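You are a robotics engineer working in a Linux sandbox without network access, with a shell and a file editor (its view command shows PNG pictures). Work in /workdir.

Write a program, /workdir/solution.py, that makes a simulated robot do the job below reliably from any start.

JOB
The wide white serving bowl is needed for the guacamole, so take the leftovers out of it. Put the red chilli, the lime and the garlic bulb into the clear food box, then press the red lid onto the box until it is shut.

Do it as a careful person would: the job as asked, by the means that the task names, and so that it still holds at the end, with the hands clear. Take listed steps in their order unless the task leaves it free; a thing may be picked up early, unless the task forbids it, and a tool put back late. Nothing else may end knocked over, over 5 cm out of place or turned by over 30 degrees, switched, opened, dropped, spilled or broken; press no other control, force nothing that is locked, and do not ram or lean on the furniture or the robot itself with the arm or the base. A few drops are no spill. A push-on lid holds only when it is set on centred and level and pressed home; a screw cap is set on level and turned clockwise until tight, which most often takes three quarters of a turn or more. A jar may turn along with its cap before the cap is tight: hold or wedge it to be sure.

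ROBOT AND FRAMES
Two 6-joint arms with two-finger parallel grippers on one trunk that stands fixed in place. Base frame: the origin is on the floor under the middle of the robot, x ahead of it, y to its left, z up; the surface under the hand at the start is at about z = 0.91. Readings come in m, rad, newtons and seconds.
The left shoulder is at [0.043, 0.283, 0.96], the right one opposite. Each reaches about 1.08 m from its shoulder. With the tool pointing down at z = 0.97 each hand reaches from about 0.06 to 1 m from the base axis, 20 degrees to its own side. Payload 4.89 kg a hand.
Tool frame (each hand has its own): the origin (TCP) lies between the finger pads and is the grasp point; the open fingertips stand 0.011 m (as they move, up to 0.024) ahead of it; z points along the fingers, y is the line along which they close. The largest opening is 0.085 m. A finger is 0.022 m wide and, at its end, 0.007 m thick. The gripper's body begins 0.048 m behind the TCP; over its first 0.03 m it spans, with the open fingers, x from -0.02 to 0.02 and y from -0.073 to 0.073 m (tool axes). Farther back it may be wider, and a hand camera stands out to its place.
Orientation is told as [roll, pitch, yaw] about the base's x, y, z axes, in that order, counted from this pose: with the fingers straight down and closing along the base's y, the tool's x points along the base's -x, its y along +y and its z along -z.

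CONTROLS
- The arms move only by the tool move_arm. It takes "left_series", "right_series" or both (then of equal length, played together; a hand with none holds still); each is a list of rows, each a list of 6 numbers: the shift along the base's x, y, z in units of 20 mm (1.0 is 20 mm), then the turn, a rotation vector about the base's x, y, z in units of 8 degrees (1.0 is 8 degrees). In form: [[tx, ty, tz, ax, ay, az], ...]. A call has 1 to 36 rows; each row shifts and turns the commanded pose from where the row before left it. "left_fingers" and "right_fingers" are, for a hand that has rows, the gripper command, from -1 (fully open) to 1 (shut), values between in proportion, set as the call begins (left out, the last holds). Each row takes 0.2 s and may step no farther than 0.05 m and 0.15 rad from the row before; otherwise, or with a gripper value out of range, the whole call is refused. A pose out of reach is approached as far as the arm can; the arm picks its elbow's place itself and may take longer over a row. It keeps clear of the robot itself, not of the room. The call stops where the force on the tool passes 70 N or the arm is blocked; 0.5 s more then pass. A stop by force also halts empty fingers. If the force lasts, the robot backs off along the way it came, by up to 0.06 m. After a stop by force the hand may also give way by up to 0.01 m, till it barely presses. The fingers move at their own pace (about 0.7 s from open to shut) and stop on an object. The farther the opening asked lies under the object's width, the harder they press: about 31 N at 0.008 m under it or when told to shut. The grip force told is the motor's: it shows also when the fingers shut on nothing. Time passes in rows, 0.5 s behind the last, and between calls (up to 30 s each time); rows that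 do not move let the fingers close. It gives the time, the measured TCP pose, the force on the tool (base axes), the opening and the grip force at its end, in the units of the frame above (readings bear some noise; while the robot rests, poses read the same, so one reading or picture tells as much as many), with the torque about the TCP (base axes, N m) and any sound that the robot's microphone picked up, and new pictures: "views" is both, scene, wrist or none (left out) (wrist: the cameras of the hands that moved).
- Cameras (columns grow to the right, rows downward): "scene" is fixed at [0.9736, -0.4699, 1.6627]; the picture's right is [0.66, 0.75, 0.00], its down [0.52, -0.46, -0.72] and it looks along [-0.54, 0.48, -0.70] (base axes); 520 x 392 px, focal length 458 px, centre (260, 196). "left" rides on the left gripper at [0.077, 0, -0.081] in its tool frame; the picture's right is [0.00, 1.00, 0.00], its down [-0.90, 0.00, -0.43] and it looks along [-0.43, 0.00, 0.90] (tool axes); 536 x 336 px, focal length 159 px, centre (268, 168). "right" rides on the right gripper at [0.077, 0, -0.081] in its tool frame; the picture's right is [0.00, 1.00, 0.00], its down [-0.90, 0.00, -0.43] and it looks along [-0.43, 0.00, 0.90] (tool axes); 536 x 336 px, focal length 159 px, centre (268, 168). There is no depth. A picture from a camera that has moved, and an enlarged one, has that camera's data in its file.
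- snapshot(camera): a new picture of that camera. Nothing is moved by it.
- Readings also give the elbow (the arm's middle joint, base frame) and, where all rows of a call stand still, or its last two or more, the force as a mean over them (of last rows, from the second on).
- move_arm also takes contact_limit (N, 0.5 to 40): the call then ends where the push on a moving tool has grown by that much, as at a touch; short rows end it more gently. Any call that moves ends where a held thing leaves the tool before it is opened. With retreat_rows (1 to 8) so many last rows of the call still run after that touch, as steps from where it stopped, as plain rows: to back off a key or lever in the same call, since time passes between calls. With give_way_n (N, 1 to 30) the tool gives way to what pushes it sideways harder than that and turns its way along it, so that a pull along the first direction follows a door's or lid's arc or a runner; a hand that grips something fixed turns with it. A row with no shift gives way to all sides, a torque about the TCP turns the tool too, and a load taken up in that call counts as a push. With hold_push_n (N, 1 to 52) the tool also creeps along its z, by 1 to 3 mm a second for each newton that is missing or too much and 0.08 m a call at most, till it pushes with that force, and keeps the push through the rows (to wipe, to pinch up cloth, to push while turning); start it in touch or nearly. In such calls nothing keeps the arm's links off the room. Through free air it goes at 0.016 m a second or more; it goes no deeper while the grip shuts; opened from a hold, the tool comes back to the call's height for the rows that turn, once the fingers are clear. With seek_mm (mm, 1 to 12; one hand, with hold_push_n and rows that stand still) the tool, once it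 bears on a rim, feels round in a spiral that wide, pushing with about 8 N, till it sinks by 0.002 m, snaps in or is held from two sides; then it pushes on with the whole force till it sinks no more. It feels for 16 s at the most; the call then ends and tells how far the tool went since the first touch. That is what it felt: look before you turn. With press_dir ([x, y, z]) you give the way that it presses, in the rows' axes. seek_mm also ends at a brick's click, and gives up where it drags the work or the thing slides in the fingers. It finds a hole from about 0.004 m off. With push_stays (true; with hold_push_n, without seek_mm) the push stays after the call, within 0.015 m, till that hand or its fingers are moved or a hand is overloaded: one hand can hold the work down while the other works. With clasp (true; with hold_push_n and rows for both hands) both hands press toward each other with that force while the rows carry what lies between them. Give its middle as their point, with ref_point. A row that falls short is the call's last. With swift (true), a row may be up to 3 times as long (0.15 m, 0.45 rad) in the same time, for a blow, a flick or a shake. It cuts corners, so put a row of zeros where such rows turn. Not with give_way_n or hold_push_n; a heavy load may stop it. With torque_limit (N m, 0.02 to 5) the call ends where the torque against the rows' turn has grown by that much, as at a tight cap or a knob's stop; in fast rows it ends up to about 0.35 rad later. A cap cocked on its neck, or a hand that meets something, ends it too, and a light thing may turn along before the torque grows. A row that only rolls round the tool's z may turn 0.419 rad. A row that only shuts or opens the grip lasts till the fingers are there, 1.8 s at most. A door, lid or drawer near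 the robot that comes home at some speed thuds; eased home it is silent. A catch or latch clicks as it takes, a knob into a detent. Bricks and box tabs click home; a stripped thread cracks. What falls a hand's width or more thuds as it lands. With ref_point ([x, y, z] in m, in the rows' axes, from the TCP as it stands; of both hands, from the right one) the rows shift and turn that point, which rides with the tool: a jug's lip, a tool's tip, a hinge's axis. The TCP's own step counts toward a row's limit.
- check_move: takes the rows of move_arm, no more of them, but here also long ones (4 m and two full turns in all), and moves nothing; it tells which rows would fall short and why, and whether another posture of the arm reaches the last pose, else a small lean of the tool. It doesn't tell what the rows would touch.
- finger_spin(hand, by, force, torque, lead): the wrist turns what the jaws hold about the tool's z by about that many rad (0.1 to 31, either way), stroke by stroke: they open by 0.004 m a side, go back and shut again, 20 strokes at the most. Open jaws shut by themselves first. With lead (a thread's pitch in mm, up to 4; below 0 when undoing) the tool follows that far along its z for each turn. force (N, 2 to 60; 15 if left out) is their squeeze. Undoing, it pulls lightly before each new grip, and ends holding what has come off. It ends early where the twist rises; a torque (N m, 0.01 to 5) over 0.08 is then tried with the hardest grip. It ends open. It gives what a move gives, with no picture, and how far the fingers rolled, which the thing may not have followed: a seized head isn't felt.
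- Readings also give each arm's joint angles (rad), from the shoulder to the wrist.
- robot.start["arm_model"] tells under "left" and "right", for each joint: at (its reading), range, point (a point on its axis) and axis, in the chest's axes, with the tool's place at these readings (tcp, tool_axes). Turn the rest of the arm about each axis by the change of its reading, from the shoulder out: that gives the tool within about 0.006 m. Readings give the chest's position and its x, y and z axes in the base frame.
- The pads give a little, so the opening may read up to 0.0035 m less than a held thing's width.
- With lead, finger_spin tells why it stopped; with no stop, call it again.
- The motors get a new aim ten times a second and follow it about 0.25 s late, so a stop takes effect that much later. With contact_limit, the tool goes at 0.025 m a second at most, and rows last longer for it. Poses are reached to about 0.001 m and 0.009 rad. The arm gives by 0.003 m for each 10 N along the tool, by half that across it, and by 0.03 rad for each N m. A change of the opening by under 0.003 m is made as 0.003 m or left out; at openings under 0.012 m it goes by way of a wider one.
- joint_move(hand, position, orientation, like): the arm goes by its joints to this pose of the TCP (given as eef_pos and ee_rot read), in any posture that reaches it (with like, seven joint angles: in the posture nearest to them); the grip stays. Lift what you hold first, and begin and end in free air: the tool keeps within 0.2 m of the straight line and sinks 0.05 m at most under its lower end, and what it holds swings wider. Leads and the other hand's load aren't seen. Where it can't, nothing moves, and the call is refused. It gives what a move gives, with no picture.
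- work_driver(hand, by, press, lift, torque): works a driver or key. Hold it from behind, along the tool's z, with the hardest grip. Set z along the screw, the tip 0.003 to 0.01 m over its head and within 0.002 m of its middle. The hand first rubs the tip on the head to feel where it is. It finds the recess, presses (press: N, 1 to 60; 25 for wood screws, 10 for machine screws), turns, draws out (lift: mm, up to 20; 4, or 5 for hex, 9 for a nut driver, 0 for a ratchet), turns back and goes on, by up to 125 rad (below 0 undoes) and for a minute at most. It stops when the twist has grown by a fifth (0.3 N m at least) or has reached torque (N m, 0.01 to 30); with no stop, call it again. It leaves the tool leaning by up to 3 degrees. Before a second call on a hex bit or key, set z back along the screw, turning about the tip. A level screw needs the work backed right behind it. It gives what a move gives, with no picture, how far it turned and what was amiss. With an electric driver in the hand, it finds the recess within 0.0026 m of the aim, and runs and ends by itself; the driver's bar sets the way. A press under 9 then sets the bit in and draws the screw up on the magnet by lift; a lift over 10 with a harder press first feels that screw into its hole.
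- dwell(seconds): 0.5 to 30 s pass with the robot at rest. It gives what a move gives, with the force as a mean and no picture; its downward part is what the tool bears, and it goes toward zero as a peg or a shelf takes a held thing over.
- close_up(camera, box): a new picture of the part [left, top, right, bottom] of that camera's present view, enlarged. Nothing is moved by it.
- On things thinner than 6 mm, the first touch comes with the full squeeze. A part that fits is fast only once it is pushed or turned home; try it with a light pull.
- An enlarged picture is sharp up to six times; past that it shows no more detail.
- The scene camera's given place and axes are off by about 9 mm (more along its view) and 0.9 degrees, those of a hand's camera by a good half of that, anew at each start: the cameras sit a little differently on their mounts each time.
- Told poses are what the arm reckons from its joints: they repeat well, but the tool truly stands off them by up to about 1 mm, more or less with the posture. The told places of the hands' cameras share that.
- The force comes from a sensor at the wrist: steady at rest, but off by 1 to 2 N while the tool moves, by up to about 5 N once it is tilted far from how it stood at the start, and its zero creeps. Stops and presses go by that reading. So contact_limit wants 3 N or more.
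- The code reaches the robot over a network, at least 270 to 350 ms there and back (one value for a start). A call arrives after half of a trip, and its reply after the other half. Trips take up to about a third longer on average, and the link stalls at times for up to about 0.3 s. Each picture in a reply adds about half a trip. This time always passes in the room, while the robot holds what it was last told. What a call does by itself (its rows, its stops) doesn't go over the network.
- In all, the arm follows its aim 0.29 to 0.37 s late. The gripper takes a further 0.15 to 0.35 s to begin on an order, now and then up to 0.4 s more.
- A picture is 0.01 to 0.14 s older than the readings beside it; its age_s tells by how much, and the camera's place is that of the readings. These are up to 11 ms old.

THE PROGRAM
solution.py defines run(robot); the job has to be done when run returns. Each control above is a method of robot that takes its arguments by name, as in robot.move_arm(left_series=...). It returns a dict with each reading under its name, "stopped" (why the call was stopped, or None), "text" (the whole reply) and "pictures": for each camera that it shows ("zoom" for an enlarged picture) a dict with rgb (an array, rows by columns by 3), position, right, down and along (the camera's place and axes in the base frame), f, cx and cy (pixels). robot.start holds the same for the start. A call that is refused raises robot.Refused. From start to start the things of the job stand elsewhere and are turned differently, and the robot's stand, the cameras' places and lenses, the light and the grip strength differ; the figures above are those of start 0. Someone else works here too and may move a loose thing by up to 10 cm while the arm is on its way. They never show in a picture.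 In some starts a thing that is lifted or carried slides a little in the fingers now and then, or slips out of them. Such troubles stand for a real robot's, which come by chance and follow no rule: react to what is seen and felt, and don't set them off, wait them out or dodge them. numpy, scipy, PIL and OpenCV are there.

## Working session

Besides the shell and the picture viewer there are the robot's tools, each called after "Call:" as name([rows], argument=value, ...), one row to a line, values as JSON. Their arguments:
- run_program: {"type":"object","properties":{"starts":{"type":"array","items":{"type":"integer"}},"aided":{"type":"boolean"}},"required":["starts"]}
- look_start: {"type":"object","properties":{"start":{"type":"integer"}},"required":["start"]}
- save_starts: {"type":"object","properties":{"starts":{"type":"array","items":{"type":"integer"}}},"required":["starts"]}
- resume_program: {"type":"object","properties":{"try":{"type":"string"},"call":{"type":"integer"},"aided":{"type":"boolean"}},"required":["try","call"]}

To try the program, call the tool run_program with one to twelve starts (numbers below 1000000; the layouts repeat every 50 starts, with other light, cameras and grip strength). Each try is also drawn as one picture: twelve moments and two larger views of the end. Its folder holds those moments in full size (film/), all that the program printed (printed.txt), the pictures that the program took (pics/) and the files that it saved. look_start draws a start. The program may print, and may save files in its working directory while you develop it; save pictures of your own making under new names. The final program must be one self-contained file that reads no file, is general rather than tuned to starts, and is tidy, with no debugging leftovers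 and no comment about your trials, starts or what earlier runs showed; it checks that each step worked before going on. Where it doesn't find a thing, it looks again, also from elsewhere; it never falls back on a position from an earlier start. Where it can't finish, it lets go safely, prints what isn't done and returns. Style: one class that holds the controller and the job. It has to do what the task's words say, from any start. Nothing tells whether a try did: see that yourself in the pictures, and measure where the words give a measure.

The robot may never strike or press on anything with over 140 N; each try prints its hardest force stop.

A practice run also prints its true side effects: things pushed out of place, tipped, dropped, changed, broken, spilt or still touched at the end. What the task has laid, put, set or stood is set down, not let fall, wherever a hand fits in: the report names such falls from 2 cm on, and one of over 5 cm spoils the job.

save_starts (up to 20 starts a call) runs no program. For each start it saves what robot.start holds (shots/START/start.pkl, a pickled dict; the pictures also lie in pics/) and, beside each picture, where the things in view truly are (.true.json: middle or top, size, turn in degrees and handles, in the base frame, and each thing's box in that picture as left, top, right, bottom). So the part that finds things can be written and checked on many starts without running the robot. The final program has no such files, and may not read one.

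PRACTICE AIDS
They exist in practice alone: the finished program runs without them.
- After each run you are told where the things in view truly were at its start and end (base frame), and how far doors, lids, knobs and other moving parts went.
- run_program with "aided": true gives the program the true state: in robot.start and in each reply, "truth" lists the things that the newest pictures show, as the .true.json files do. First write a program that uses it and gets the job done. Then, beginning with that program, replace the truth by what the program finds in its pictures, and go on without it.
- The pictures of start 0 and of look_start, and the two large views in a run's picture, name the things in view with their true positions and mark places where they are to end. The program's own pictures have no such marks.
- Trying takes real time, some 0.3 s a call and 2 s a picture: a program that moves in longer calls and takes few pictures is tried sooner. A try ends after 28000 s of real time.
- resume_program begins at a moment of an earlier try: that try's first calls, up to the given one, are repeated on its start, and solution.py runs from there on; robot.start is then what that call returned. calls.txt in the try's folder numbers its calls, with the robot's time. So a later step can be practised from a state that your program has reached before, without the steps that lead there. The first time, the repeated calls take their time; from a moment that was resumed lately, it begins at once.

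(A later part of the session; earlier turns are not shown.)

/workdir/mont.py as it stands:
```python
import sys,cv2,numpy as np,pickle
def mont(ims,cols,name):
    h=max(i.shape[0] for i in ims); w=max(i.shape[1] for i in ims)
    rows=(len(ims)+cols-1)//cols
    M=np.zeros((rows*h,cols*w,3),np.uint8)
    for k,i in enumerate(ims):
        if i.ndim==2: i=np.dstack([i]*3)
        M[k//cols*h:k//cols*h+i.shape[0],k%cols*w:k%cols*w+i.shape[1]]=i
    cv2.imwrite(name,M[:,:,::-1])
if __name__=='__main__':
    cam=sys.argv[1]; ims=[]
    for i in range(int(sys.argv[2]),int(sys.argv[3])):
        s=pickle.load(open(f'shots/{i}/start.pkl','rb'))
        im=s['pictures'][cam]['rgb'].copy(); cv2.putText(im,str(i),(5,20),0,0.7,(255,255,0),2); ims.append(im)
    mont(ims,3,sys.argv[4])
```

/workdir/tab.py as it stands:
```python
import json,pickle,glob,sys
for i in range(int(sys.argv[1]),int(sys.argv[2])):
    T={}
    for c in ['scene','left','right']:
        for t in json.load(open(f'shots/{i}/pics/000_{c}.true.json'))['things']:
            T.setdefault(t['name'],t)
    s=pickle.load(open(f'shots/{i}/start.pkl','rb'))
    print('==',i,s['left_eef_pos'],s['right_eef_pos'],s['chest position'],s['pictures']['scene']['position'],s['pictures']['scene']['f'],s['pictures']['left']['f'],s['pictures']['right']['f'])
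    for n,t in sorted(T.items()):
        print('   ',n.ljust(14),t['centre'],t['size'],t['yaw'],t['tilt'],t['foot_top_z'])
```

View /workdir/v/s0.png

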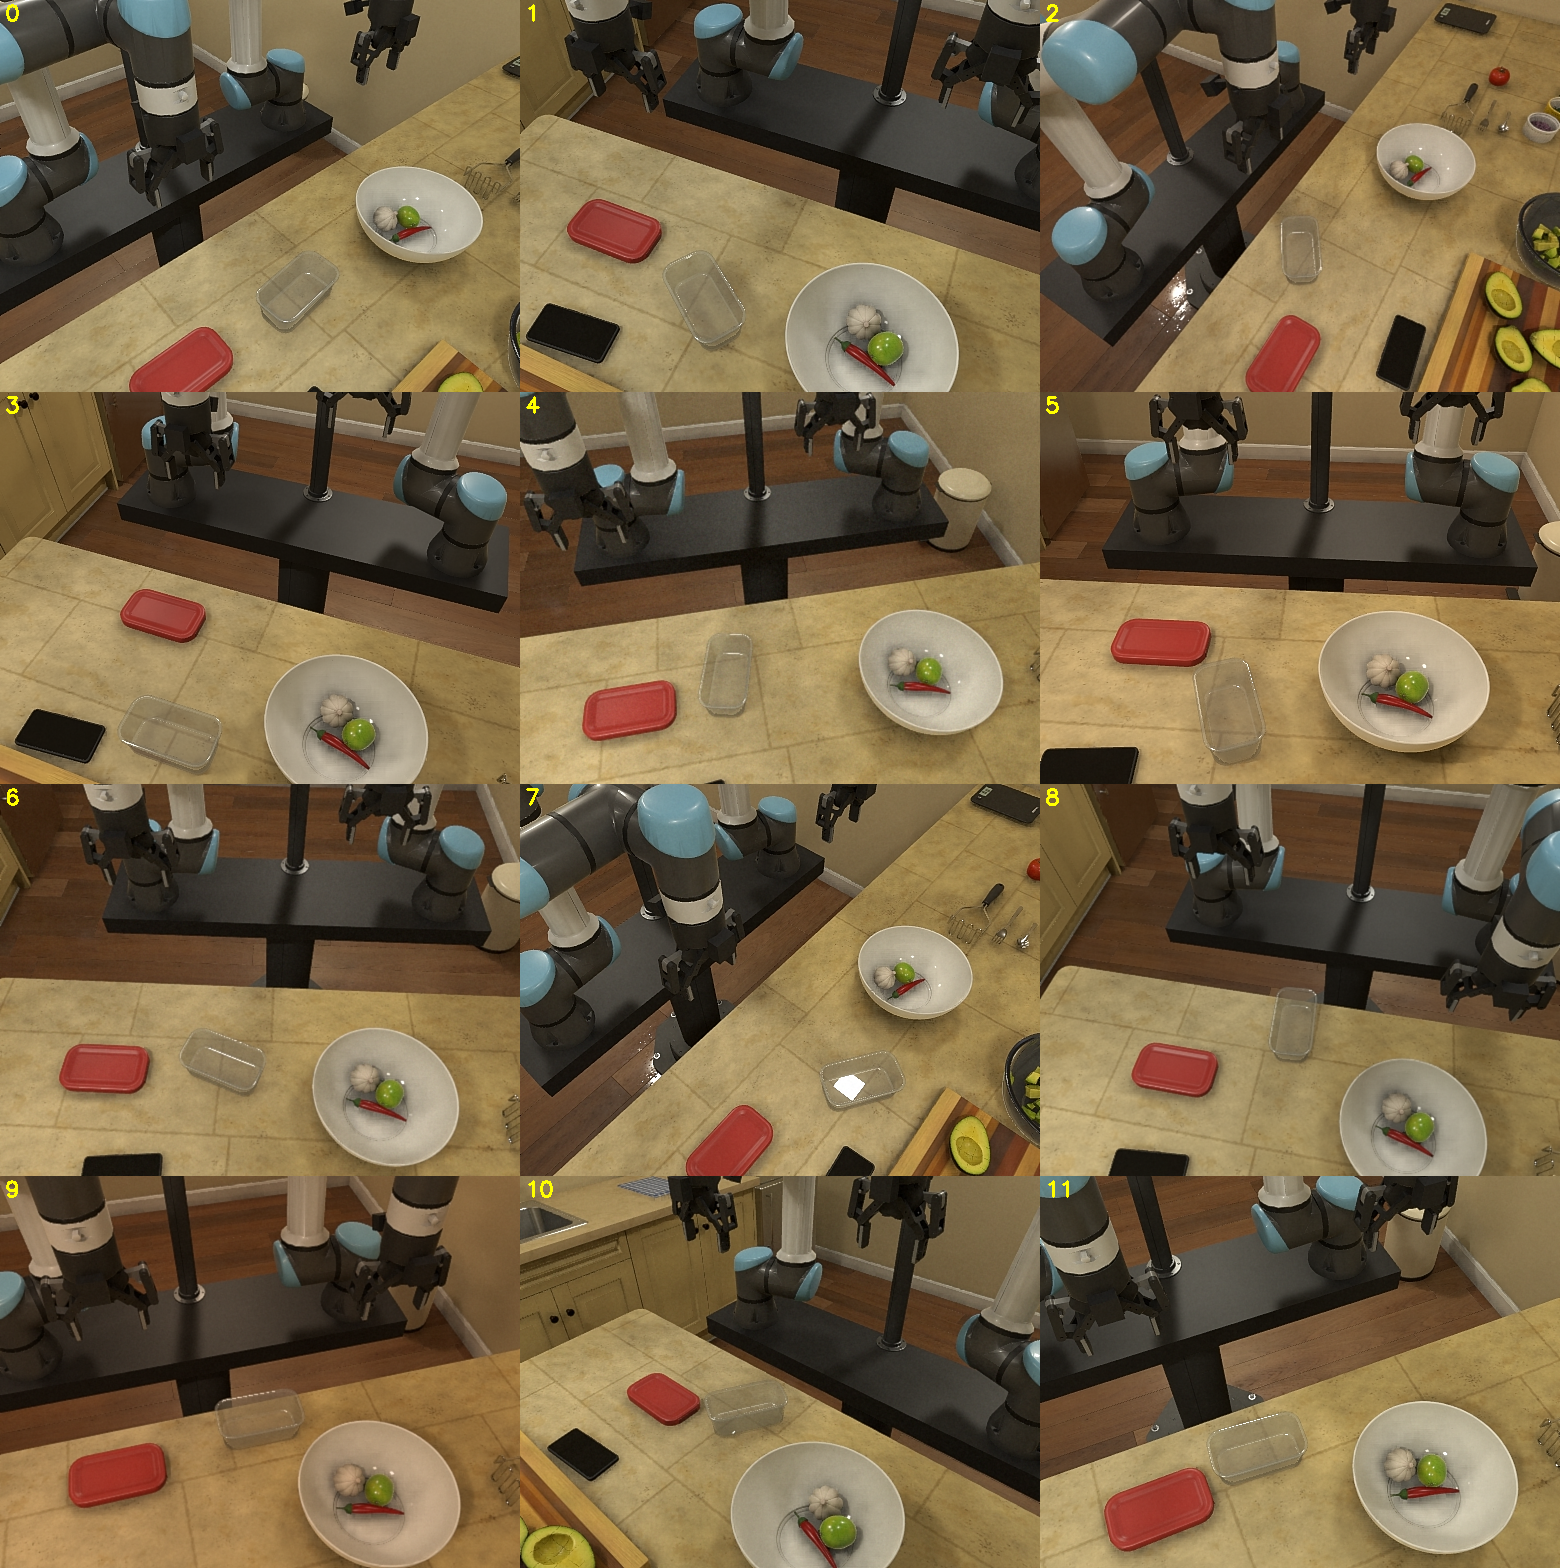

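View /workdir/v/r0.png

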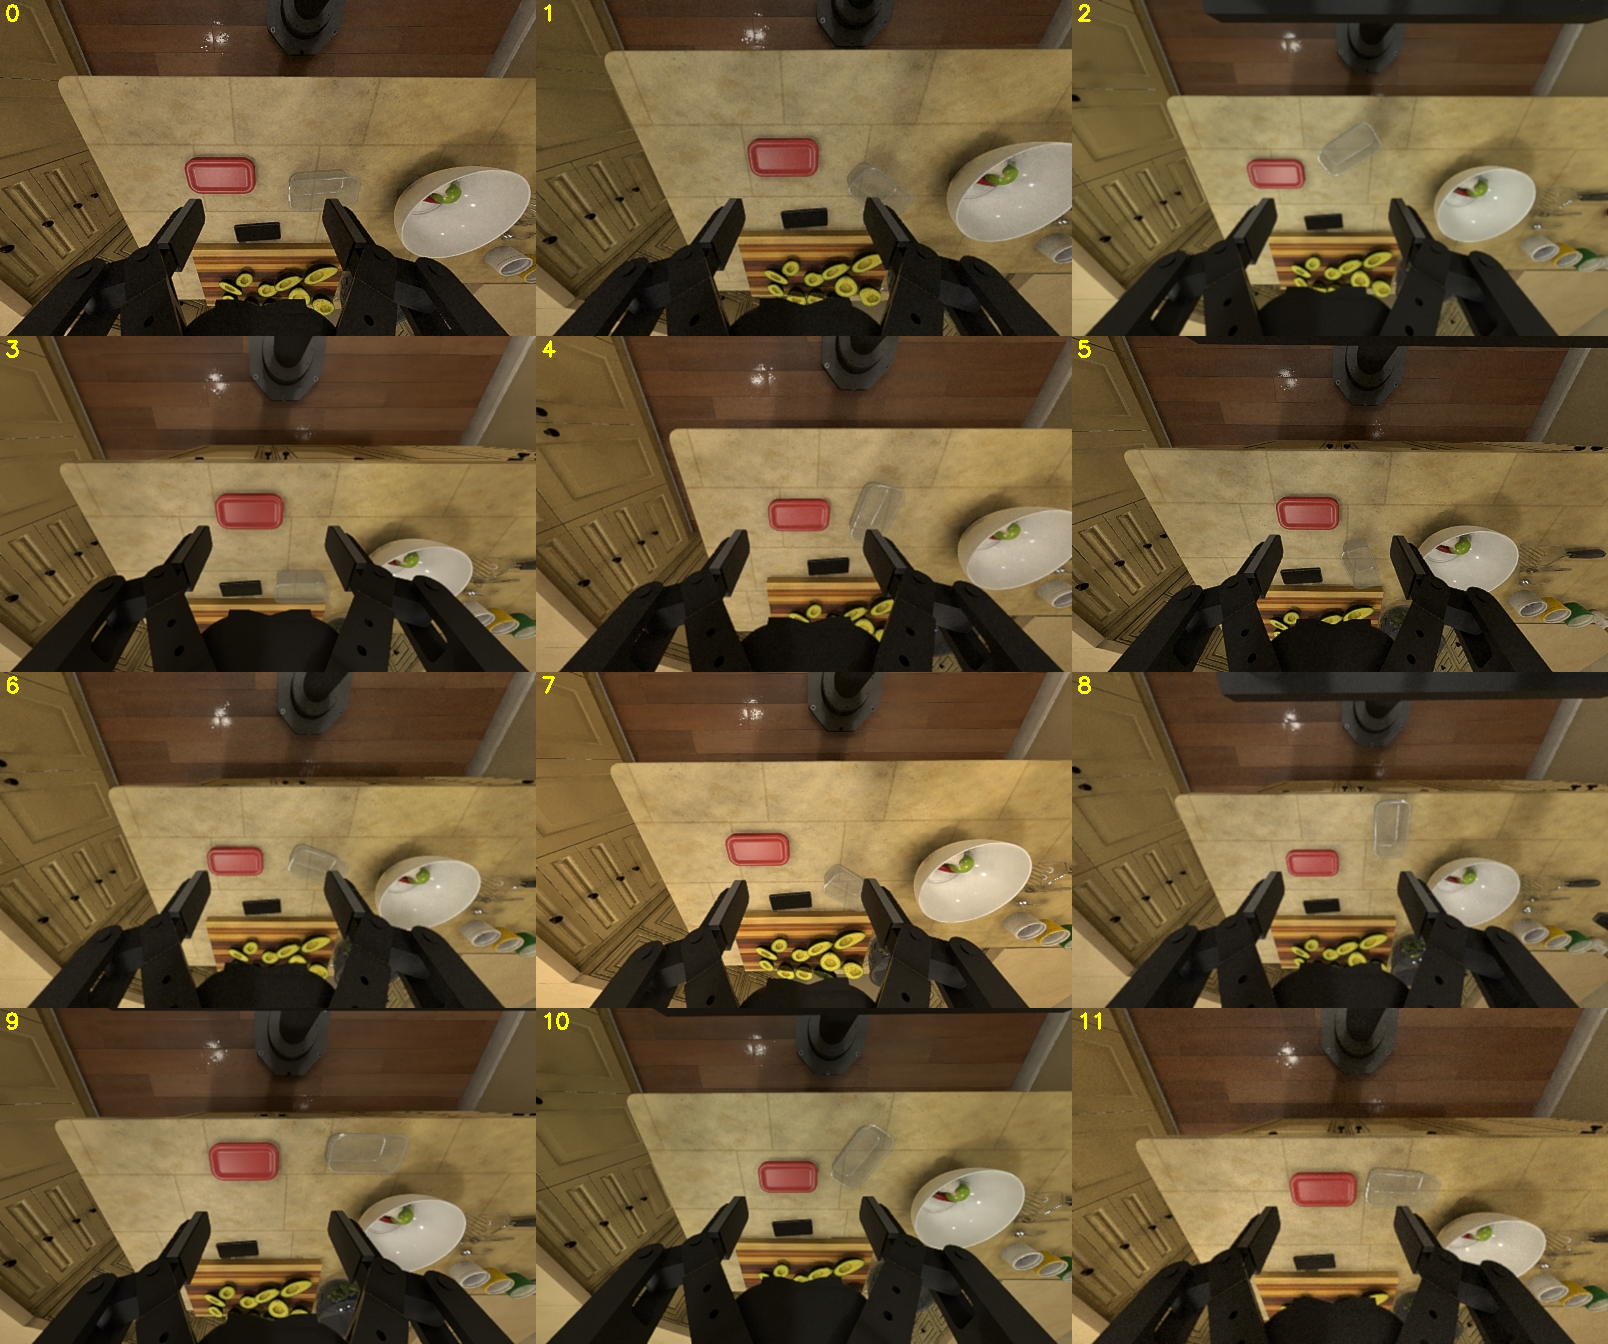

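```bash
cd /workdir; sed -i "s/t\['centre'\],t\['size'\],t\['yaw'\],t\['tilt'\],t\['foot_top_z'\]/{k:v for k,v in t.items() if k not in ('name','box','foot_top_z')}/" tab.py; python3 tab.py 20 40 | grep -v -e garlic -e lime -e chilli
```

```text
== 20 [0.3447, 0.1769, 1.2879] [0.363, -0.1368, 1.2724] [-0.0, 0.0, 0.9599] [ 0.9614 -0.199   1.7884] 454.3 159.0 159.0
    food box       {'centre': [0.559, -0.085, 0.94], 'size': [0.162, 0.09, 0.061], 'yaw': -109.0, 'tilt': 0}
    serving bowl   {'centre': [0.64, 0.2, 0.96], 'size': [0.25, 0.246, 0.1], 'yaw': -90.0, 'tilt': 0}
== 21 [0.3711, 0.1142, 1.2527] [0.5658, -0.3396, 1.1859] [-0.0001, 0.0001, 0.9599] [1.1005 0.431  1.4917] 504.1 159.0 159.0
    black phone    {'centre': [0.878, -0.304, 0.914], 'size': [0.14, 0.068, 0.009], 'yaw': -85.0, 'tilt': 0}
    food box       {'centre': [0.8, -0.128, 0.94], 'size': [0.162, 0.09, 0.061], 'yaw': 10.0, 'tilt': 0}
    fourth worktop cupboard drawer {'centre': [0.685, -0.42, 0.761], 'handles': [[0.473, -0.42, 0.785]], 'moves': 'slides', 'axis': [-1.0, 0.0, 0.0], 'now': 0.0, 'shut_open': [0.0, 0.34]}
    lid            {'centre': [0.649, -0.26, 0.918], 'size': [0.17, 0.098, 0.017], 'yaw': -90.0, 'tilt': 0}
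== 22 [0.5002, 0.2532, 1.2062] [0.5177, -0.2145, 1.1906] [0.0, 0.0, 0.96] [1.0874 0.3755 1.5779] 538.5 159.0 159.0
    black phone    {'centre': [0.778, -0.254, 0.914], 'size': [0.14, 0.068, 0.009], 'yaw': -85.0, 'tilt': 0}
    food box       {'centre': [0.742, -0.067, 0.94], 'size': [0.162, 0.09, 0.061], 'yaw': 68.0, 'tilt': 0}
    lid            {'centre': [0.58, -0.171, 0.918], 'size': [0.17, 0.098, 0.017], 'yaw': -90.0, 'tilt': 0}
    potato masher  {'centre': [0.66, 0.57, 0.94], 'size': [0.257, 0.09, 0.06], 'yaw': -90.0, 'tilt': 0, 'handles': [[0.66, 0.645, 0.924]]}
    serving bowl   {'centre': [0.64, 0.2, 0.96], 'size': [0.25, 0.246, 0.1], 'yaw': -90.0, 'tilt': 0}
== 23 [0.4235, 0.2119, 1.249] [0.4946, -0.2636, 1.2195] [0.0001, -0.0002, 0.9602] [1.1773 0.0168 1.5341] 503.3 159.0 159.0
    food box       {'centre': [0.529, -0.097, 0.94], 'size': [0.162, 0.09, 0.061], 'yaw': -169.0, 'tilt': 0}
    lid            {'centre': [0.712, -0.21, 0.918], 'size': [0.17, 0.098, 0.017], 'yaw': -90.0, 'tilt': 0}
    serving bowl   {'centre': [0.69, 0.2, 0.96], 'size': [0.25, 0.246, 0.1], 'yaw': -90.0, 'tilt': 0}
== 24 [0.3578, 0.1494, 1.2897] [0.363, -0.1368, 1.2645] [-0.0001, -0.0, 0.96] [ 0.9378 -0.0525  1.7766] 463.6 159.0 159.0
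    food box       {'centre': [0.43, -0.097, 0.94], 'size': [0.162, 0.09, 0.061], 'yaw': 6.0, 'tilt': 0}
    lid            {'centre': [0.58, -0.324, 0.918], 'size': [0.17, 0.098, 0.017], 'yaw': -90.0, 'tilt': 0}
    serving bowl   {'centre': [0.64, 0.2, 0.96], 'size': [0.25, 0.246, 0.1], 'yaw': -90.0, 'tilt': 0}
== 25 [0.4286, 0.2033, 1.2442] [0.3587, -0.1482, 1.276] [0.0, 0.0001, 0.9601] [ 1.1143 -0.3075  1.6032] 499.1 159.0 159.0
    food box       {'centre': [0.664, -0.063, 0.94], 'size': [0.162, 0.09, 0.061], 'yaw': 142.0, 'tilt': 0}
    serving bowl   {'centre': [0.74, 0.2, 0.96], 'size': [0.25, 0.246, 0.1], 'yaw': -90.0, 'tilt': 0}
== 26 [0.3452, 0.1773, 1.2905] [0.3583, -0.149, 1.2918] [-0.0001, -0.0001, 0.9601] [1.1796 0.0804 1.5914] 484.8 159.0 159.0
    food box       {'centre': [0.661, -0.046, 0.94], 'size': [0.162, 0.09, 0.061], 'yaw': 65.0, 'tilt': 0}
== 27 [0.477, 0.2938, 1.2012] [0.3702, -0.1162, 1.2678] [0.0, 0.0, 0.96] [ 0.9389 -0.3945  1.6051] 440.1 159.0 159.0
    food box       {'centre': [0.673, -0.005, 0.94], 'size': [0.162, 0.09, 0.061], 'yaw': 165.0, 'tilt': 0}
    potato masher  {'centre': [0.66, 0.57, 0.94], 'size': [0.257, 0.09, 0.06], 'yaw': -90.0, 'tilt': 0, 'handles': [[0.66, 0.645, 0.924]]}
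    serving bowl   {'centre': [0.64, 0.2, 0.96], 'size': [0.25, 0.246, 0.1], 'yaw': -90.0, 'tilt': 0}
== 28 [0.3644, 0.1323, 1.2751] [0.4224, -0.2144, 1.2448] [-0.0, -0.0001, 0.9602] [ 1.1527 -0.104   1.6573] 425.7 159.0 159.0
    food box       {'centre': [0.492, -0.069, 0.94], 'size': [0.162, 0.09, 0.061], 'yaw': 172.0, 'tilt': 0}
    lid            {'centre': [0.63, -0.398, 0.918], 'size': [0.17, 0.098, 0.017], 'yaw': -90.0, 'tilt': 0}
== 29 [0.3604, 0.1445, 1.2902] [0.4143, -0.2304, 1.2789] [-0.0, -0.0001, 0.9601] [ 1.0233 -0.13    1.7423] 406.4 159.0 159.0
    food box       {'centre': [0.709, -0.114, 0.94], 'size': [0.162, 0.09, 0.061], 'yaw': 145.0, 'tilt': 0}
    lid            {'centre': [0.507, -0.26, 0.918], 'size': [0.17, 0.098, 0.017], 'yaw': -90.0, 'tilt': 0}
    serving bowl   {'centre': [0.64, 0.15, 0.96], 'size': [0.25, 0.246, 0.1], 'yaw': -90.0, 'tilt': 0}
== 30 [0.42, 0.2207, 1.2612] [0.3654, -0.1302, 1.2722] [-0.0001, -0.0, 0.96] [ 1.142  -0.1407  1.6421] 492.0 159.0 159.0
    food box       {'centre': [0.706, -0.027, 0.94], 'size': [0.162, 0.09, 0.061], 'yaw': -101.0, 'tilt': 0}
    lid            {'centre': [0.58, -0.283, 0.918], 'size': [0.17, 0.098, 0.017], 'yaw': -90.0, 'tilt': 0}
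    serving bowl   {'centre': [0.64, 0.2, 0.96], 'size': [0.25, 0.246, 0.1], 'yaw': -90.0, 'tilt': 0}
== 31 [0.4195, 0.2208, 1.2602] [0.363, -0.1363, 1.2647] [-0.0001, -0.0, 0.96] [0.589  0.5865 1.6831] 474.7 159.0 159.0
    food box       {'centre': [0.709, -0.062, 0.94], 'size': [0.162, 0.09, 0.061], 'yaw': -40.0, 'tilt': 0}
    lid            {'centre': [0.521, -0.21, 0.918], 'size': [0.17, 0.098, 0.017], 'yaw': -90.0, 'tilt': 0}
    serving bowl   {'centre': [0.74, 0.2, 0.96], 'size': [0.25, 0.246, 0.1], 'yaw': -90.0, 'tilt': 0}
== 32 [0.3785, 0.0863, 1.2354] [0.5274, -0.2715, 1.1901] [-0.0, 0.0, 0.9598] [ 1.328  -0.1375  1.9917] 538.5 159.0 159.0
    black phone    {'centre': [0.828, -0.254, 0.914], 'size': [0.14, 0.068, 0.009], 'yaw': -85.0, 'tilt': 0}
    food box       {'centre': [0.625, -0.175, 0.94], 'size': [0.162, 0.09, 0.061], 'yaw': 147.0, 'tilt': 0}
    lid            {'centre': [0.63, -0.383, 0.918], 'size': [0.17, 0.098, 0.017], 'yaw': -90.0, 'tilt': 0}
    serving bowl   {'centre': [0.69, 0.2, 0.96], 'size': [0.25, 0.246, 0.1], 'yaw': -90.0, 'tilt': 0}
== 33 [0.5016, 0.2494, 1.2305] [0.5105, -0.2315, 1.1994] [-0.0, -0.0002, 0.9602] [ 1.1076 -0.1823  1.5689] 503.3 159.0 159.0
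    black phone    {'centre': [0.828, -0.254, 0.914], 'size': [0.14, 0.068, 0.009], 'yaw': -85.0, 'tilt': 0}
    food box       {'centre': [0.645, -0.028, 0.94], 'size': [0.162, 0.09, 0.061], 'yaw': 7.0, 'tilt': 0}
    lid            {'centre': [0.494, -0.21, 0.918], 'size': [0.17, 0.098, 0.017], 'yaw': -90.0, 'tilt': 0}
    serving bowl   {'centre': [0.69, 0.2, 0.96], 'size': [0.25, 0.246, 0.1], 'yaw': -90.0, 'tilt': 0}
== 34 [0.4257, 0.2087, 1.2581] [0.3639, -0.1343, 1.2569] [-0.0001, 0.0, 0.9599] [0.6622 0.5071 1.7353] 400.0 159.0 159.0
    food box       {'centre': [0.479, -0.146, 0.94], 'size': [0.162, 0.09, 0.061], 'yaw': 70.0, 'tilt': 0}
    lid            {'centre': [0.627, -0.16, 0.918], 'size': [0.17, 0.098, 0.017], 'yaw': -90.0, 'tilt': 0}
    serving bowl   {'centre': [0.64, 0.25, 0.96], 'size': [0.25, 0.246, 0.1], 'yaw': -90.0, 'tilt': 0}
== 35 [0.4421, 0.1709, 1.2258] [0.3598, -0.1445, 1.2911] [0.0, 0.0, 0.9599] [1.1502 0.0052 1.6222] 481.0 159.0 159.0
    food box       {'centre': [0.659, -0.156, 0.94], 'size': [0.162, 0.09, 0.061], 'yaw': -3.0, 'tilt': 0}
    lid            {'centre': [0.509, -0.16, 0.918], 'size': [0.17, 0.098, 0.017], 'yaw': -90.0, 'tilt': 0}
    serving bowl   {'centre': [0.74, 0.25, 0.96], 'size': [0.25, 0.246, 0.1], 'yaw': -90.0, 'tilt': 0}
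== 36 [0.3757, 0.0959, 1.2783] [0.4057, -0.2458, 1.2718] [-0.0001, 0.0001, 0.9599] [ 1.1913 -0.2013  1.6346] 467.4 159.0 159.0
    food box       {'centre': [0.722, -0.152, 0.94], 'size': [0.162, 0.09, 0.061], 'yaw': 96.0, 'tilt': 0}
    lid            {'centre': [0.63, -0.373, 0.918], 'size': [0.17, 0.098, 0.017], 'yaw': -90.0, 'tilt': 0}
== 37 [0.4295, 0.2013, 1.242] [0.5102, -0.2322, 1.2081] [-0.0, 0.0002, 0.9601] [1.0406 0.2313 1.6146] 434.3 159.0 159.0
    black phone    {'centre': [0.828, -0.304, 0.914], 'size': [0.14, 0.068, 0.009], 'yaw': -85.0, 'tilt': 0}
    food box       {'centre': [0.509, -0.086, 0.94], 'size': [0.162, 0.09, 0.061], 'yaw': 20.0, 'tilt': 0}
    lid            {'centre': [0.71, -0.26, 0.918], 'size': [0.17, 0.098, 0.017], 'yaw': -90.0, 'tilt': 0}
    serving bowl   {'centre': [0.69, 0.15, 0.96], 'size': [0.25, 0.246, 0.1], 'yaw': -90.0, 'tilt': 0}
== 38 [0.4265, 0.2071, 1.2483] [0.4303, -0.1987, 1.2411] [0.0001, 0.0002, 0.96] [0.9127 0.3318 1.7404] 380.1 159.0 159.0
    food box       {'centre': [0.468, -0.132, 0.94], 'size': [0.162, 0.09, 0.061], 'yaw': 97.0, 'tilt': 0}
    lid            {'centre': [0.63, -0.216, 0.918], 'size': [0.17, 0.098, 0.017], 'yaw': -90.0, 'tilt': 0}
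    serving bowl   {'centre': [0.69, 0.25, 0.96], 'size': [0.25, 0.246, 0.1], 'yaw': -90.0, 'tilt': 0}
== 39 [0.4882, 0.2766, 1.2197] [0.5199, -0.21, 1.2091] [0.0002, -0.0002, 0.9601] [ 1.1747 -0.198   1.5361] 521.9 159.0 159.0
    black phone    {'centre': [0.828, -0.204, 0.914], 'size': [0.14, 0.068, 0.009], 'yaw': -85.0, 'tilt': 0}
    food box       {'centre': [0.549, -0.051, 0.94], 'size': [0.162, 0.09, 0.061], 'yaw': 13.0, 'tilt': 0}
    lid            {'centre': [0.63, -0.242, 0.918], 'size': [0.17, 0.098, 0.017], 'yaw': -90.0, 'tilt': 0}
    serving bowl   {'centre': [0.69, 0.25, 0.96], 'size': [0.25, 0.246, 0.1], 'yaw': -90.0, 'tilt': 0}
```

Call:
save_starts(starts=[40,41,42,43,44,45,46,47,48,49])

```text
shots/40: start.pkl, pics/000_scene.true.json, pics/000_right.true.json, pics/000_left.true.json
shots/41: start.pkl, pics/000_scene.true.json, pics/000_right.true.json, pics/000_left.true.json
shots/42: start.pkl, pics/000_scene.true.json, pics/000_right.true.json, pics/000_left.true.json
shots/43: start.pkl, pics/000_scene.true.json, pics/000_right.true.json, pics/000_left.true.json
shots/44: start.pkl, pics/000_scene.true.json, pics/000_right.true.json, pics/000_left.true.json
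shots/45: start.pkl, pics/000_scene.true.json, pics/000_right.true.json, pics/000_left.true.json
shots/46: start.pkl, pics/000_scene.true.json, pics/000_right.true.json, pics/000_left.true.json
shots/47: start.pkl, pics/000_scene.true.json, pics/000_right.true.json, pics/000_left.true.json
shots/48: start.pkl, pics/000_scene.true.json, pics/000_right.true.json, pics/000_left.true.json
shots/49: start.pkl, pics/000_scene.true.json, pics/000_right.true.json, pics/000_left.true.json
```

```bash
cd /workdir; python3 tab.py 40 50 | grep -v -e garlic -e lime -e chilli; mkdir -p dev; cat > dev/base.py <<'E'
import numpy as np, cv2, pickle
from scipy.spatial.transform import Rotation as Rot
R0=np.diag([-1.,1.,-1.])
def ori(yaw=0,pitch=0,roll=0):
    return Rot.from_euler('xyz',[roll,pitch,yaw]).as_matrix()@R0
class B:
    def __init__(s,robot):
        s.r=robot; s.last=robot.start; s.n=0; s.truth={}
        s.note(robot.start)
    def note(s,r):
        if 'left_eef_pos' in r: s.last=r
        t=r.get('truth')
        if t:
            if isinstance(t,dict) and 'things' in t: t=t['things']
            if isinstance(t,dict):
                for v in t.values():
                    for x in (v['things'] if isinstance(v,dict) else v): s.truth[x['name']]=x
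            else:
                for x in t: s.truth[x['name']]=x
        return r
    def pos(s,h): return np.array(s.last[h+'_eef_pos'])
    def rot(s,h): return Rot.from_euler('xyz',s.last[h+'_ee_rot']).as_matrix()@R0
    def rows(s,h,p,R=None,step=0.04,turn=0.14,n=None):
        d=np.array(p)-s.pos(h); w=np.zeros(3) if R is None else Rot.from_matrix(R@s.rot(h).T).as_rotvec()
        k=max(1,int(np.ceil(np.linalg.norm(d)/step)),int(np.ceil(np.linalg.norm(w)/turn)),n or 1)
        return [list(d/k/0.02)+list(w/k/np.radians(8))]*k
    def go(s,h,p,R=None,step=0.04,f=None,**kw):
        rows=s.rows(h,p,R,step)
        if f is not None: kw[h+'_fingers']=f
        r=s.note(s.r.move_arm(**{h+'_series':rows},**kw))
        print('go',h,np.round(p,4),'->',r[h+'_eef_pos'],r[h+'_ee_rot'],'F',r[h+'_contact_force'],'w',r[h+'_width'],r['stopped'],'t',r['t'])
        return r
    def grip(s,h,f,n=3):
        r=s.note(s.r.move_arm(**{h+'_series':[[0]*6]*n,h+'_fingers':f}))
        print('grip',h,f,r[h+'_width'],r[h+'_finger_force'],r[h+'_contact_force'],r['t'])
        return r
    def snap(s,c):
        r=s.note(s.r.snapshot(camera=c)); return r['pictures'][c]
    def zoom(s,c,box):
        r=s.note(s.r.close_up(camera=c,box=[float(b) for b in box])); return r['pictures']['zoom']
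    def proj(s,p,X):
        d=np.array(X)-p['position']; z=d@p['along']
        return np.stack([p['cx']+p['f']*(d@p['right'])/z,p['cy']+p['f']*(d@p['down'])/z],-1)
    def zoomat(s,c,p,X,half):
        u=s.proj(p,X); H,W=p['rgb'].shape[:2]
        hw=half; hh=half*H/W
        u0=np.clip(u[0],hw,W-hw); v0=np.clip(u[1],hh,H-hh)
        return s.zoom(c,[u0-hw,v0-hh,u0+hw,v0+hh])
E
cat dev/base.py > solution.py; cat >> solution.py <<'E'
def run(robot):
    b=B(robot)
    print(type(robot.start['truth']), str(robot.start['truth'])[:300])
    lid=np.array(b.truth['lid']['centre']); box=np.array(b.truth['food box']['centre']); bowl=np.array(b.truth['serving bowl']['centre'])
    sc=robot.start['pictures']['scene']
    z=b.zoomat('scene',sc,lid,70); print({k:(v if k!='rgb' else v.shape) for k,v in z.items()})
    b.zoomat('scene',sc,box,70); b.zoomat('scene',sc,bowl,70)
    r=b.go('right',lid+[0,0,0.10],ori(),views='wrist'); print(r['text']); p=r['pictures']['right']
    z=b.zoomat('right',p,lid,90); print({k:(v if k!='rgb' else v.shape) for k,v in z.items()})
    r=b.go('right',lid+[-0.10,0,0.04],ori(pitch=-0.5),views='wrist'); p=r['pictures']['right']
    b.zoomat('right',p,lid,90)
    b.zoomat('right',p,lid+[-0.04,0.07,0],45)
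    b.zoomat('right',p,lid+[-0.04,-0.07,0],45)
    b.go('right',lid+[-0.10,0,0.14],ori())
    r=b.go('right',box+[0,0,0.12],ori(),views='wrist'); p=r['pictures']['right']
    b.zoomat('right',p,box,100)
    b.zoomat('right',p,box+[-0.04,0.07,0.03],45)
    r=b.go('right',box+[-0.14,0,0.04],ori(pitch=-0.5),views='wrist'); p=r['pictures']['right']
    b.zoomat('right',p,box,100)
    b.zoomat('right',p,box+[-0.04,0.07,0.03],45)
    b.go('right',lid+[-0.10,0,0.2],ori())
    r=b.go('left',bowl+[0,0,0.12],ori(),views='wrist'); p=r['pictures']['left']
    b.zoomat('left',p,bowl+[-0.02,0,-0.03],70)
    r=b.go('left',bowl+[0.06,0,0.12],ori(),views='wrist'); p=r['pictures']['left']
    b.zoomat('left',p,bowl+[-0.02,0,-0.03],70)
E
```

```text
== 40 [0.4002, 0.2531, 1.2923] [0.4701, -0.0671, 1.1659] [0.0002, -0.0, 0.9601] [1.3428 0.3702 1.7893] 538.5 159.0 159.0
    food box       {'centre': [0.468, 0.134, 0.94], 'size': [0.162, 0.09, 0.061], 'yaw': 85.0, 'tilt': 0}
    lid            {'centre': [0.512, -0.21, 0.918], 'size': [0.17, 0.098, 0.017], 'yaw': -90.0, 'tilt': 0}
    serving bowl   {'centre': [0.69, 0.2, 0.96], 'size': [0.25, 0.246, 0.1], 'yaw': -90.0, 'tilt': 0}
== 41 [0.519, 0.2121, 1.19] [0.3667, -0.1266, 1.2577] [0.0001, -0.0001, 0.96] [1.0597 0.2826 1.5539] 440.3 159.0 159.0
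    food box       {'centre': [0.484, -0.071, 0.94], 'size': [0.162, 0.09, 0.061], 'yaw': -35.0, 'tilt': 0}
    lid            {'centre': [0.588, -0.26, 0.918], 'size': [0.17, 0.098, 0.017], 'yaw': -90.0, 'tilt': 0}
    potato masher  {'centre': [0.71, 0.52, 0.94], 'size': [0.257, 0.09, 0.06], 'yaw': -90.0, 'tilt': 0, 'handles': [[0.71, 0.596, 0.924]]}
    serving bowl   {'centre': [0.69, 0.15, 0.96], 'size': [0.25, 0.246, 0.1], 'yaw': -90.0, 'tilt': 0}
== 42 [0.4792, 0.2908, 1.2627] [0.4544, -0.1365, 1.2331] [0.0, -0.0001, 0.96] [1.5208 0.2367 1.6817] 538.5 159.0 159.0
    food box       {'centre': [0.643, 0.018, 0.94], 'size': [0.162, 0.09, 0.061], 'yaw': 27.0, 'tilt': 0}
    lid            {'centre': [0.63, -0.195, 0.918], 'size': [0.17, 0.098, 0.017], 'yaw': -90.0, 'tilt': 0}
    serving bowl   {'centre': [0.69, 0.25, 0.96], 'size': [0.25, 0.246, 0.1], 'yaw': -90.0, 'tilt': 0}
== 43 [0.4558, 0.129, 1.1896] [0.4421, -0.1718, 1.2211] [-0.0, -0.0, 0.9601] [0.9933 0.0834 1.77  ] 538.5 159.0 159.0
    food box       {'centre': [0.743, -0.103, 0.94], 'size': [0.162, 0.09, 0.061], 'yaw': 74.0, 'tilt': 0}
    lid            {'centre': [0.522, -0.26, 0.918], 'size': [0.17, 0.098, 0.017], 'yaw': -90.0, 'tilt': 0}
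    serving bowl   {'centre': [0.64, 0.15, 0.96], 'size': [0.25, 0.246, 0.1], 'yaw': -90.0, 'tilt': 0}
== 44 [0.4369, 0.1843, 1.2646] [0.3563, -0.1529, 1.2857] [-0.0002, -0.0, 0.9599] [0.7876 0.3782 1.7567] 392.5 159.0 159.0
    food box       {'centre': [0.443, -0.111, 0.94], 'size': [0.162, 0.09, 0.061], 'yaw': 112.0, 'tilt': 0}
    serving bowl   {'centre': [0.64, 0.2, 0.96], 'size': [0.25, 0.246, 0.1], 'yaw': -90.0, 'tilt': 0}
== 45 [0.457, 0.1268, 1.2295] [0.3511, -0.165, 1.296] [-0.0, 0.0, 0.96] [ 1.1643 -0.1797  1.5949] 423.8 159.0 159.0
    food box       {'centre': [0.77, -0.101, 0.94], 'size': [0.162, 0.09, 0.061], 'yaw': 93.0, 'tilt': 0}
    serving bowl   {'centre': [0.69, 0.15, 0.96], 'size': [0.25, 0.246, 0.1], 'yaw': -90.0, 'tilt': 0}
== 46 [0.4382, 0.1809, 1.2535] [0.4425, -0.1703, 1.2241] [-0.0001, -0.0001, 0.9601] [ 1.0508 -0.0741  1.6993] 465.9 159.0 159.0
    food box       {'centre': [0.689, -0.079, 0.94], 'size': [0.162, 0.09, 0.061], 'yaw': -59.0, 'tilt': 0}
    lid            {'centre': [0.506, -0.21, 0.918], 'size': [0.17, 0.098, 0.017], 'yaw': -90.0, 'tilt': 0}
    serving bowl   {'centre': [0.69, 0.2, 0.96], 'size': [0.25, 0.246, 0.1], 'yaw': -90.0, 'tilt': 0}
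== 47 [0.3551, 0.1553, 1.2899] [0.4543, -0.1365, 1.1895] [-0.0002, 0.0, 0.9599] [1.2253 0.0316 1.5073] 471.6 159.0 159.0
    food box       {'centre': [0.538, -0.003, 0.94], 'size': [0.162, 0.09, 0.061], 'yaw': -94.0, 'tilt': 0}
    lid            {'centre': [0.598, -0.21, 0.918], 'size': [0.17, 0.098, 0.017], 'yaw': -90.0, 'tilt': 0}
== 48 [0.4536, 0.1389, 1.1872] [0.4475, -0.1584, 1.2208] [0.0001, -0.0001, 0.9601] [1.0012 0.2347 1.7456] 471.4 159.0 159.0
    food box       {'centre': [0.657, -0.081, 0.94], 'size': [0.162, 0.09, 0.061], 'yaw': 30.0, 'tilt': 0}
    lid            {'centre': [0.63, -0.368, 0.918], 'size': [0.17, 0.098, 0.017], 'yaw': -90.0, 'tilt': 0}
    serving bowl   {'centre': [0.69, 0.2, 0.96], 'size': [0.25, 0.246, 0.1], 'yaw': -90.0, 'tilt': 0}
== 49 [0.4563, 0.1292, 1.1938] [0.3649, -0.1326, 1.2611] [0.0001, 0.0001, 0.9601] [1.0386 0.4171 2.0593] 538.5 159.0 159.0
    food box       {'centre': [0.648, -0.111, 0.94], 'size': [0.162, 0.09, 0.061], 'yaw': 105.0, 'tilt': 0}
    serving bowl   {'centre': [0.69, 0.2, 0.96], 'size': [0.25, 0.246, 0.1], 'yaw': -90.0, 'tilt': 0}
```

Call:
run_program(starts=[0], aided=true)

```text
start 0: the program ran to its end; ended at 25 s after 21 calls; force stops 0; side effects: none; picture: runs/004_start0/film.png
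truly, at the start (base frame, m): chilli middle [0.694, 0.204, 0.928], turned -108.0 degrees; food box middle [0.652, -0.096, 0.94], turned 95.0 degrees; lime middle [0.665, 0.227, 0.941], turned -34.0 degrees; garlic bulb middle [0.645, 0.183, 0.948], turned -41.0 degrees; lid middle [0.63, -0.341, 0.918], turned -90.0 degrees; serving bowl middle [0.69, 0.2, 0.96], turned -90.0 degrees; black phone middle [0.828, -0.254, 0.914], turned -85.0 degrees
truly, at the end (base frame, m): chilli middle [0.694, 0.204, 0.928], turned -108.0 degrees; food box middle [0.652, -0.096, 0.94], turned 95.0 degrees; lime middle [0.665, 0.227, 0.941], turned -34.0 degrees; garlic bulb middle [0.645, 0.183, 0.948], turned -41.0 degrees; serving bowl middle [0.69, 0.2, 0.96], turned -90.0 degrees; lid middle [0.63, -0.341, 0.918], turned -90.0 degrees; dab of avocado pulp middle [0.972, 0.124, 0.938], turned -90.0 degrees; scored avocado cube middle [0.955, -0.011, 0.95], turned 103.0 degrees; scored avocado cube middle [0.944, -0.036, 0.951], turned 103.0 degrees; blue glass mixing bowl middle [1.057, 0.131, 0.964], turned -90.0 degrees; scored avocado cube middle [0.975, -0.03, 0.95], turned 103.0 degrees; scored avocado cube middle [0.942, -0.059, 0.953], turned 103.0 degrees; big avocado half middle [0.964, -0.053, 0.955], turned 103.0 degrees; scored avocado cube middle [0.947, -0.08, 0.956], turned 103.0 degrees; black phone middle [0.828, -0.254, 0.914], turned -85.0 degrees; scored avocado cube middle [0.97, -0.079, 0.952], turned 103.0 degrees
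, 0.204, 0.928], 'size': [0.123, 0.018, 0.02], 'yaw': -108.0, 'tilt': 13, 'foot_top_z': [0.915, 0.941]}, {'name': 'food box', 'centre': [0.652, -0.096, 0.94], 'size': [0.162, 0.09, 0.061], 'yaw': 95.0, 'tilt': 0, 'foot_top_z': [0.91, 0.971]}, {'name': 'lime', 'cen
{'position': array([ 0.9736, -0.4699,  1.6627]), 'right': array([0.6649, 0.7469, 0.    ]), 'down': array([ 0.5202, -0.4631, -0.7176]), 'along': array([-0.536 ,  0.4772, -0.6964]), 'f': 1700.3, 'cx': 554.2, 'cy': -336.0, 'age_s': 0.084, 'rgb': (392, 520, 3)}
go right [ 0.63  -0.341  1.018] -> [0.6307, -0.3419, 1.0177] [0.002, 0.0, -0.004] F [-0.4, 0.3, 0.4] w 0.0851 None t 3.7
t: 3.7
left_eef_pos: [0.5111, 0.2291, 1.2269]
left_ee_rot: [-0.002, 0.0, 0.0]
left_contact_force: [0.1, 0.4, -0.1]
left_wrist_torque: [-0.06, 0.02, 0.01]
left_width: 0.0851
left_finger_force: 0.0
left_joint angles: [0.122, -0.028, 0.0, 1.382, 1.356, 1.569, 0.122]
left_elbow: [0.047, 0.414, 1.385]
right_eef_pos: [0.6307, -0.3419, 1.0177]
right_ee_rot: [0.002, 0.0, -0.004]
right_contact_force: [-0.4, 0.3, 0.4]
right_wrist_torque: [-0.04, -0.05, 0.0]
right_width: 0.0851
right_finger_force: 0.0
right_joint angles: [-0.099, 0.202, 0.0, 1.669, 1.873, 1.569, -0.096]
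right_elbow: [0.1461, -0.4223, 1.3761]
right joints allow a turn about the tool's z of: [3.142, -2.967]
chest position: [0.0, 0.0, 0.9601]
chest axes: [[1.0, 0.0, 0.0], [0.0, 1.0, 0.0], [0.0, 0.0, 1.0]]
{'position': array([ 0.5538, -0.34  ,  1.1001]), 'right': array([0.0034, 1.    , 0.0018]), 'down': array([ 0.9031, -0.0038,  0.4295]), 'along': array([ 0.4295,  0.    , -0.9031]), 'f': 473.3, 'cx': 270.7, 'cy': 190.8, 'age_s': 0.077, 'rgb': (336, 536, 3)}
go right [ 0.53  -0.341  0.958] -> [0.5297, -0.3403, 0.9588] [-0.005, -0.503, 0.005] F [0.1, 0.5, -0.8] w 0.0851 None t 6.1
go right [ 0.53  -0.341  1.058] -> [0.5299, -0.3413, 1.0576] [0.0, 0.003, 0.0] F [-0.3, 0.1, 0.1] w 0.0851 None t 9.5
go right [ 0.652 -0.096  1.06 ] -> [0.6518, -0.0977, 1.0593] [0.003, 0.005, 0.0] F [-0.6, -0.5, 0.1] w 0.0851 None t 12.8
go right [ 0.512 -0.096  0.98 ] -> [0.5123, -0.0942, 0.9801] [0.0, -0.504, 0.0] F [-0.3, 0.5, -0.4] w 0.0851 None t 16.8
go right [ 0.53  -0.341  1.118] -> [0.5296, -0.3413, 1.1178] [0.003, -0.005, 0.004] F [0.0, 0.3, -0.1] w 0.0851 None t 20.5
go left [0.69 0.2  1.08] -> [0.69, 0.2002, 1.0797] [0.0, 0.002, 0.0] F [0.9, 0.3, 0.1] w 0.0851 None t 22.6
go left [0.75 0.2  1.08] -> [0.7494, 0.2005, 1.0805] [-0.002, 0.002, 0.0] F [0.5, 0.3, -0.8] w 0.0851 None t 24.7
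```

```bash
cd /workdir; ls -R runs/004_start0 | head -60; cat runs/004_start0/calls.txt | cut -c1-200; cat > m.py <<'E'
import sys,cv2
from mont import mont
ims=[]
for f in sys.argv[3:]:
    im=cv2.imread(f)[:,:,::-1].copy(); cv2.putText(im,f.split('/')[-1][:-4],(5,15),0,0.5,(255,255,0),1); ims.append(im)
mont(ims,int(sys.argv[2]),sys.argv[1])
E
python3 m.py v/a.png 3 $(ls runs/004_start0/pics/*.png | grep -v 000_)
```

```text
runs/004_start0:
calls.txt
film
film.png
pics
printed.txt
solution.py

runs/004_start0/film:
00_0s.png
01_0s.png
02_6s.png
03_6s.png
04_6s.png
05_13s.png
06_13s.png
07_20s.png
08_20s.png
09_20s.png
10_25s.png
11_25s.png

runs/004_start0/pics:
000_left.json
000_left.png
000_right.json
000_right.png
000_scene.json
000_scene.png
001_zoom.json
001_zoom.png
002_zoom.json
002_zoom.png
003_zoom.json
003_zoom.png
004_right.json
004_right.png
005_zoom.json
005_zoom.png
006_right.json
006_right.png
008_zoom.json
008_zoom.png
009_zoom.json
009_zoom.png
010_zoom.json
010_zoom.png
012_right.json
012_right.png
014_zoom.json
014_zoom.png
015_zoom.json
015_zoom.png
016_right.json
016_right.png
017_zoom.json
017_zoom.png
018_zoom.json
018_zoom.png
021_left.json
1 0.2 s close_up
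2 0.7 s close_up
3 1.2 s close_up
4 3.7 s move_arm
5 4.2 s close_up
6 6.1 s move_arm
7 6.7 s close_up
8 7.2 s close_up
9 7.6 s close_up
10 9.5 s move_arm
11 12.8 s move_arm
12 13.3 s close_up
13 13.8 s close_up
14 16.8 s move_arm
15 17.3 s close_up
16 17.8 s close_up
17 20.5 s move_arm
18 22.6 s move_arm
19 23.1 s close_up
20 24.7 s move_arm
21 25.1 s close_up
```

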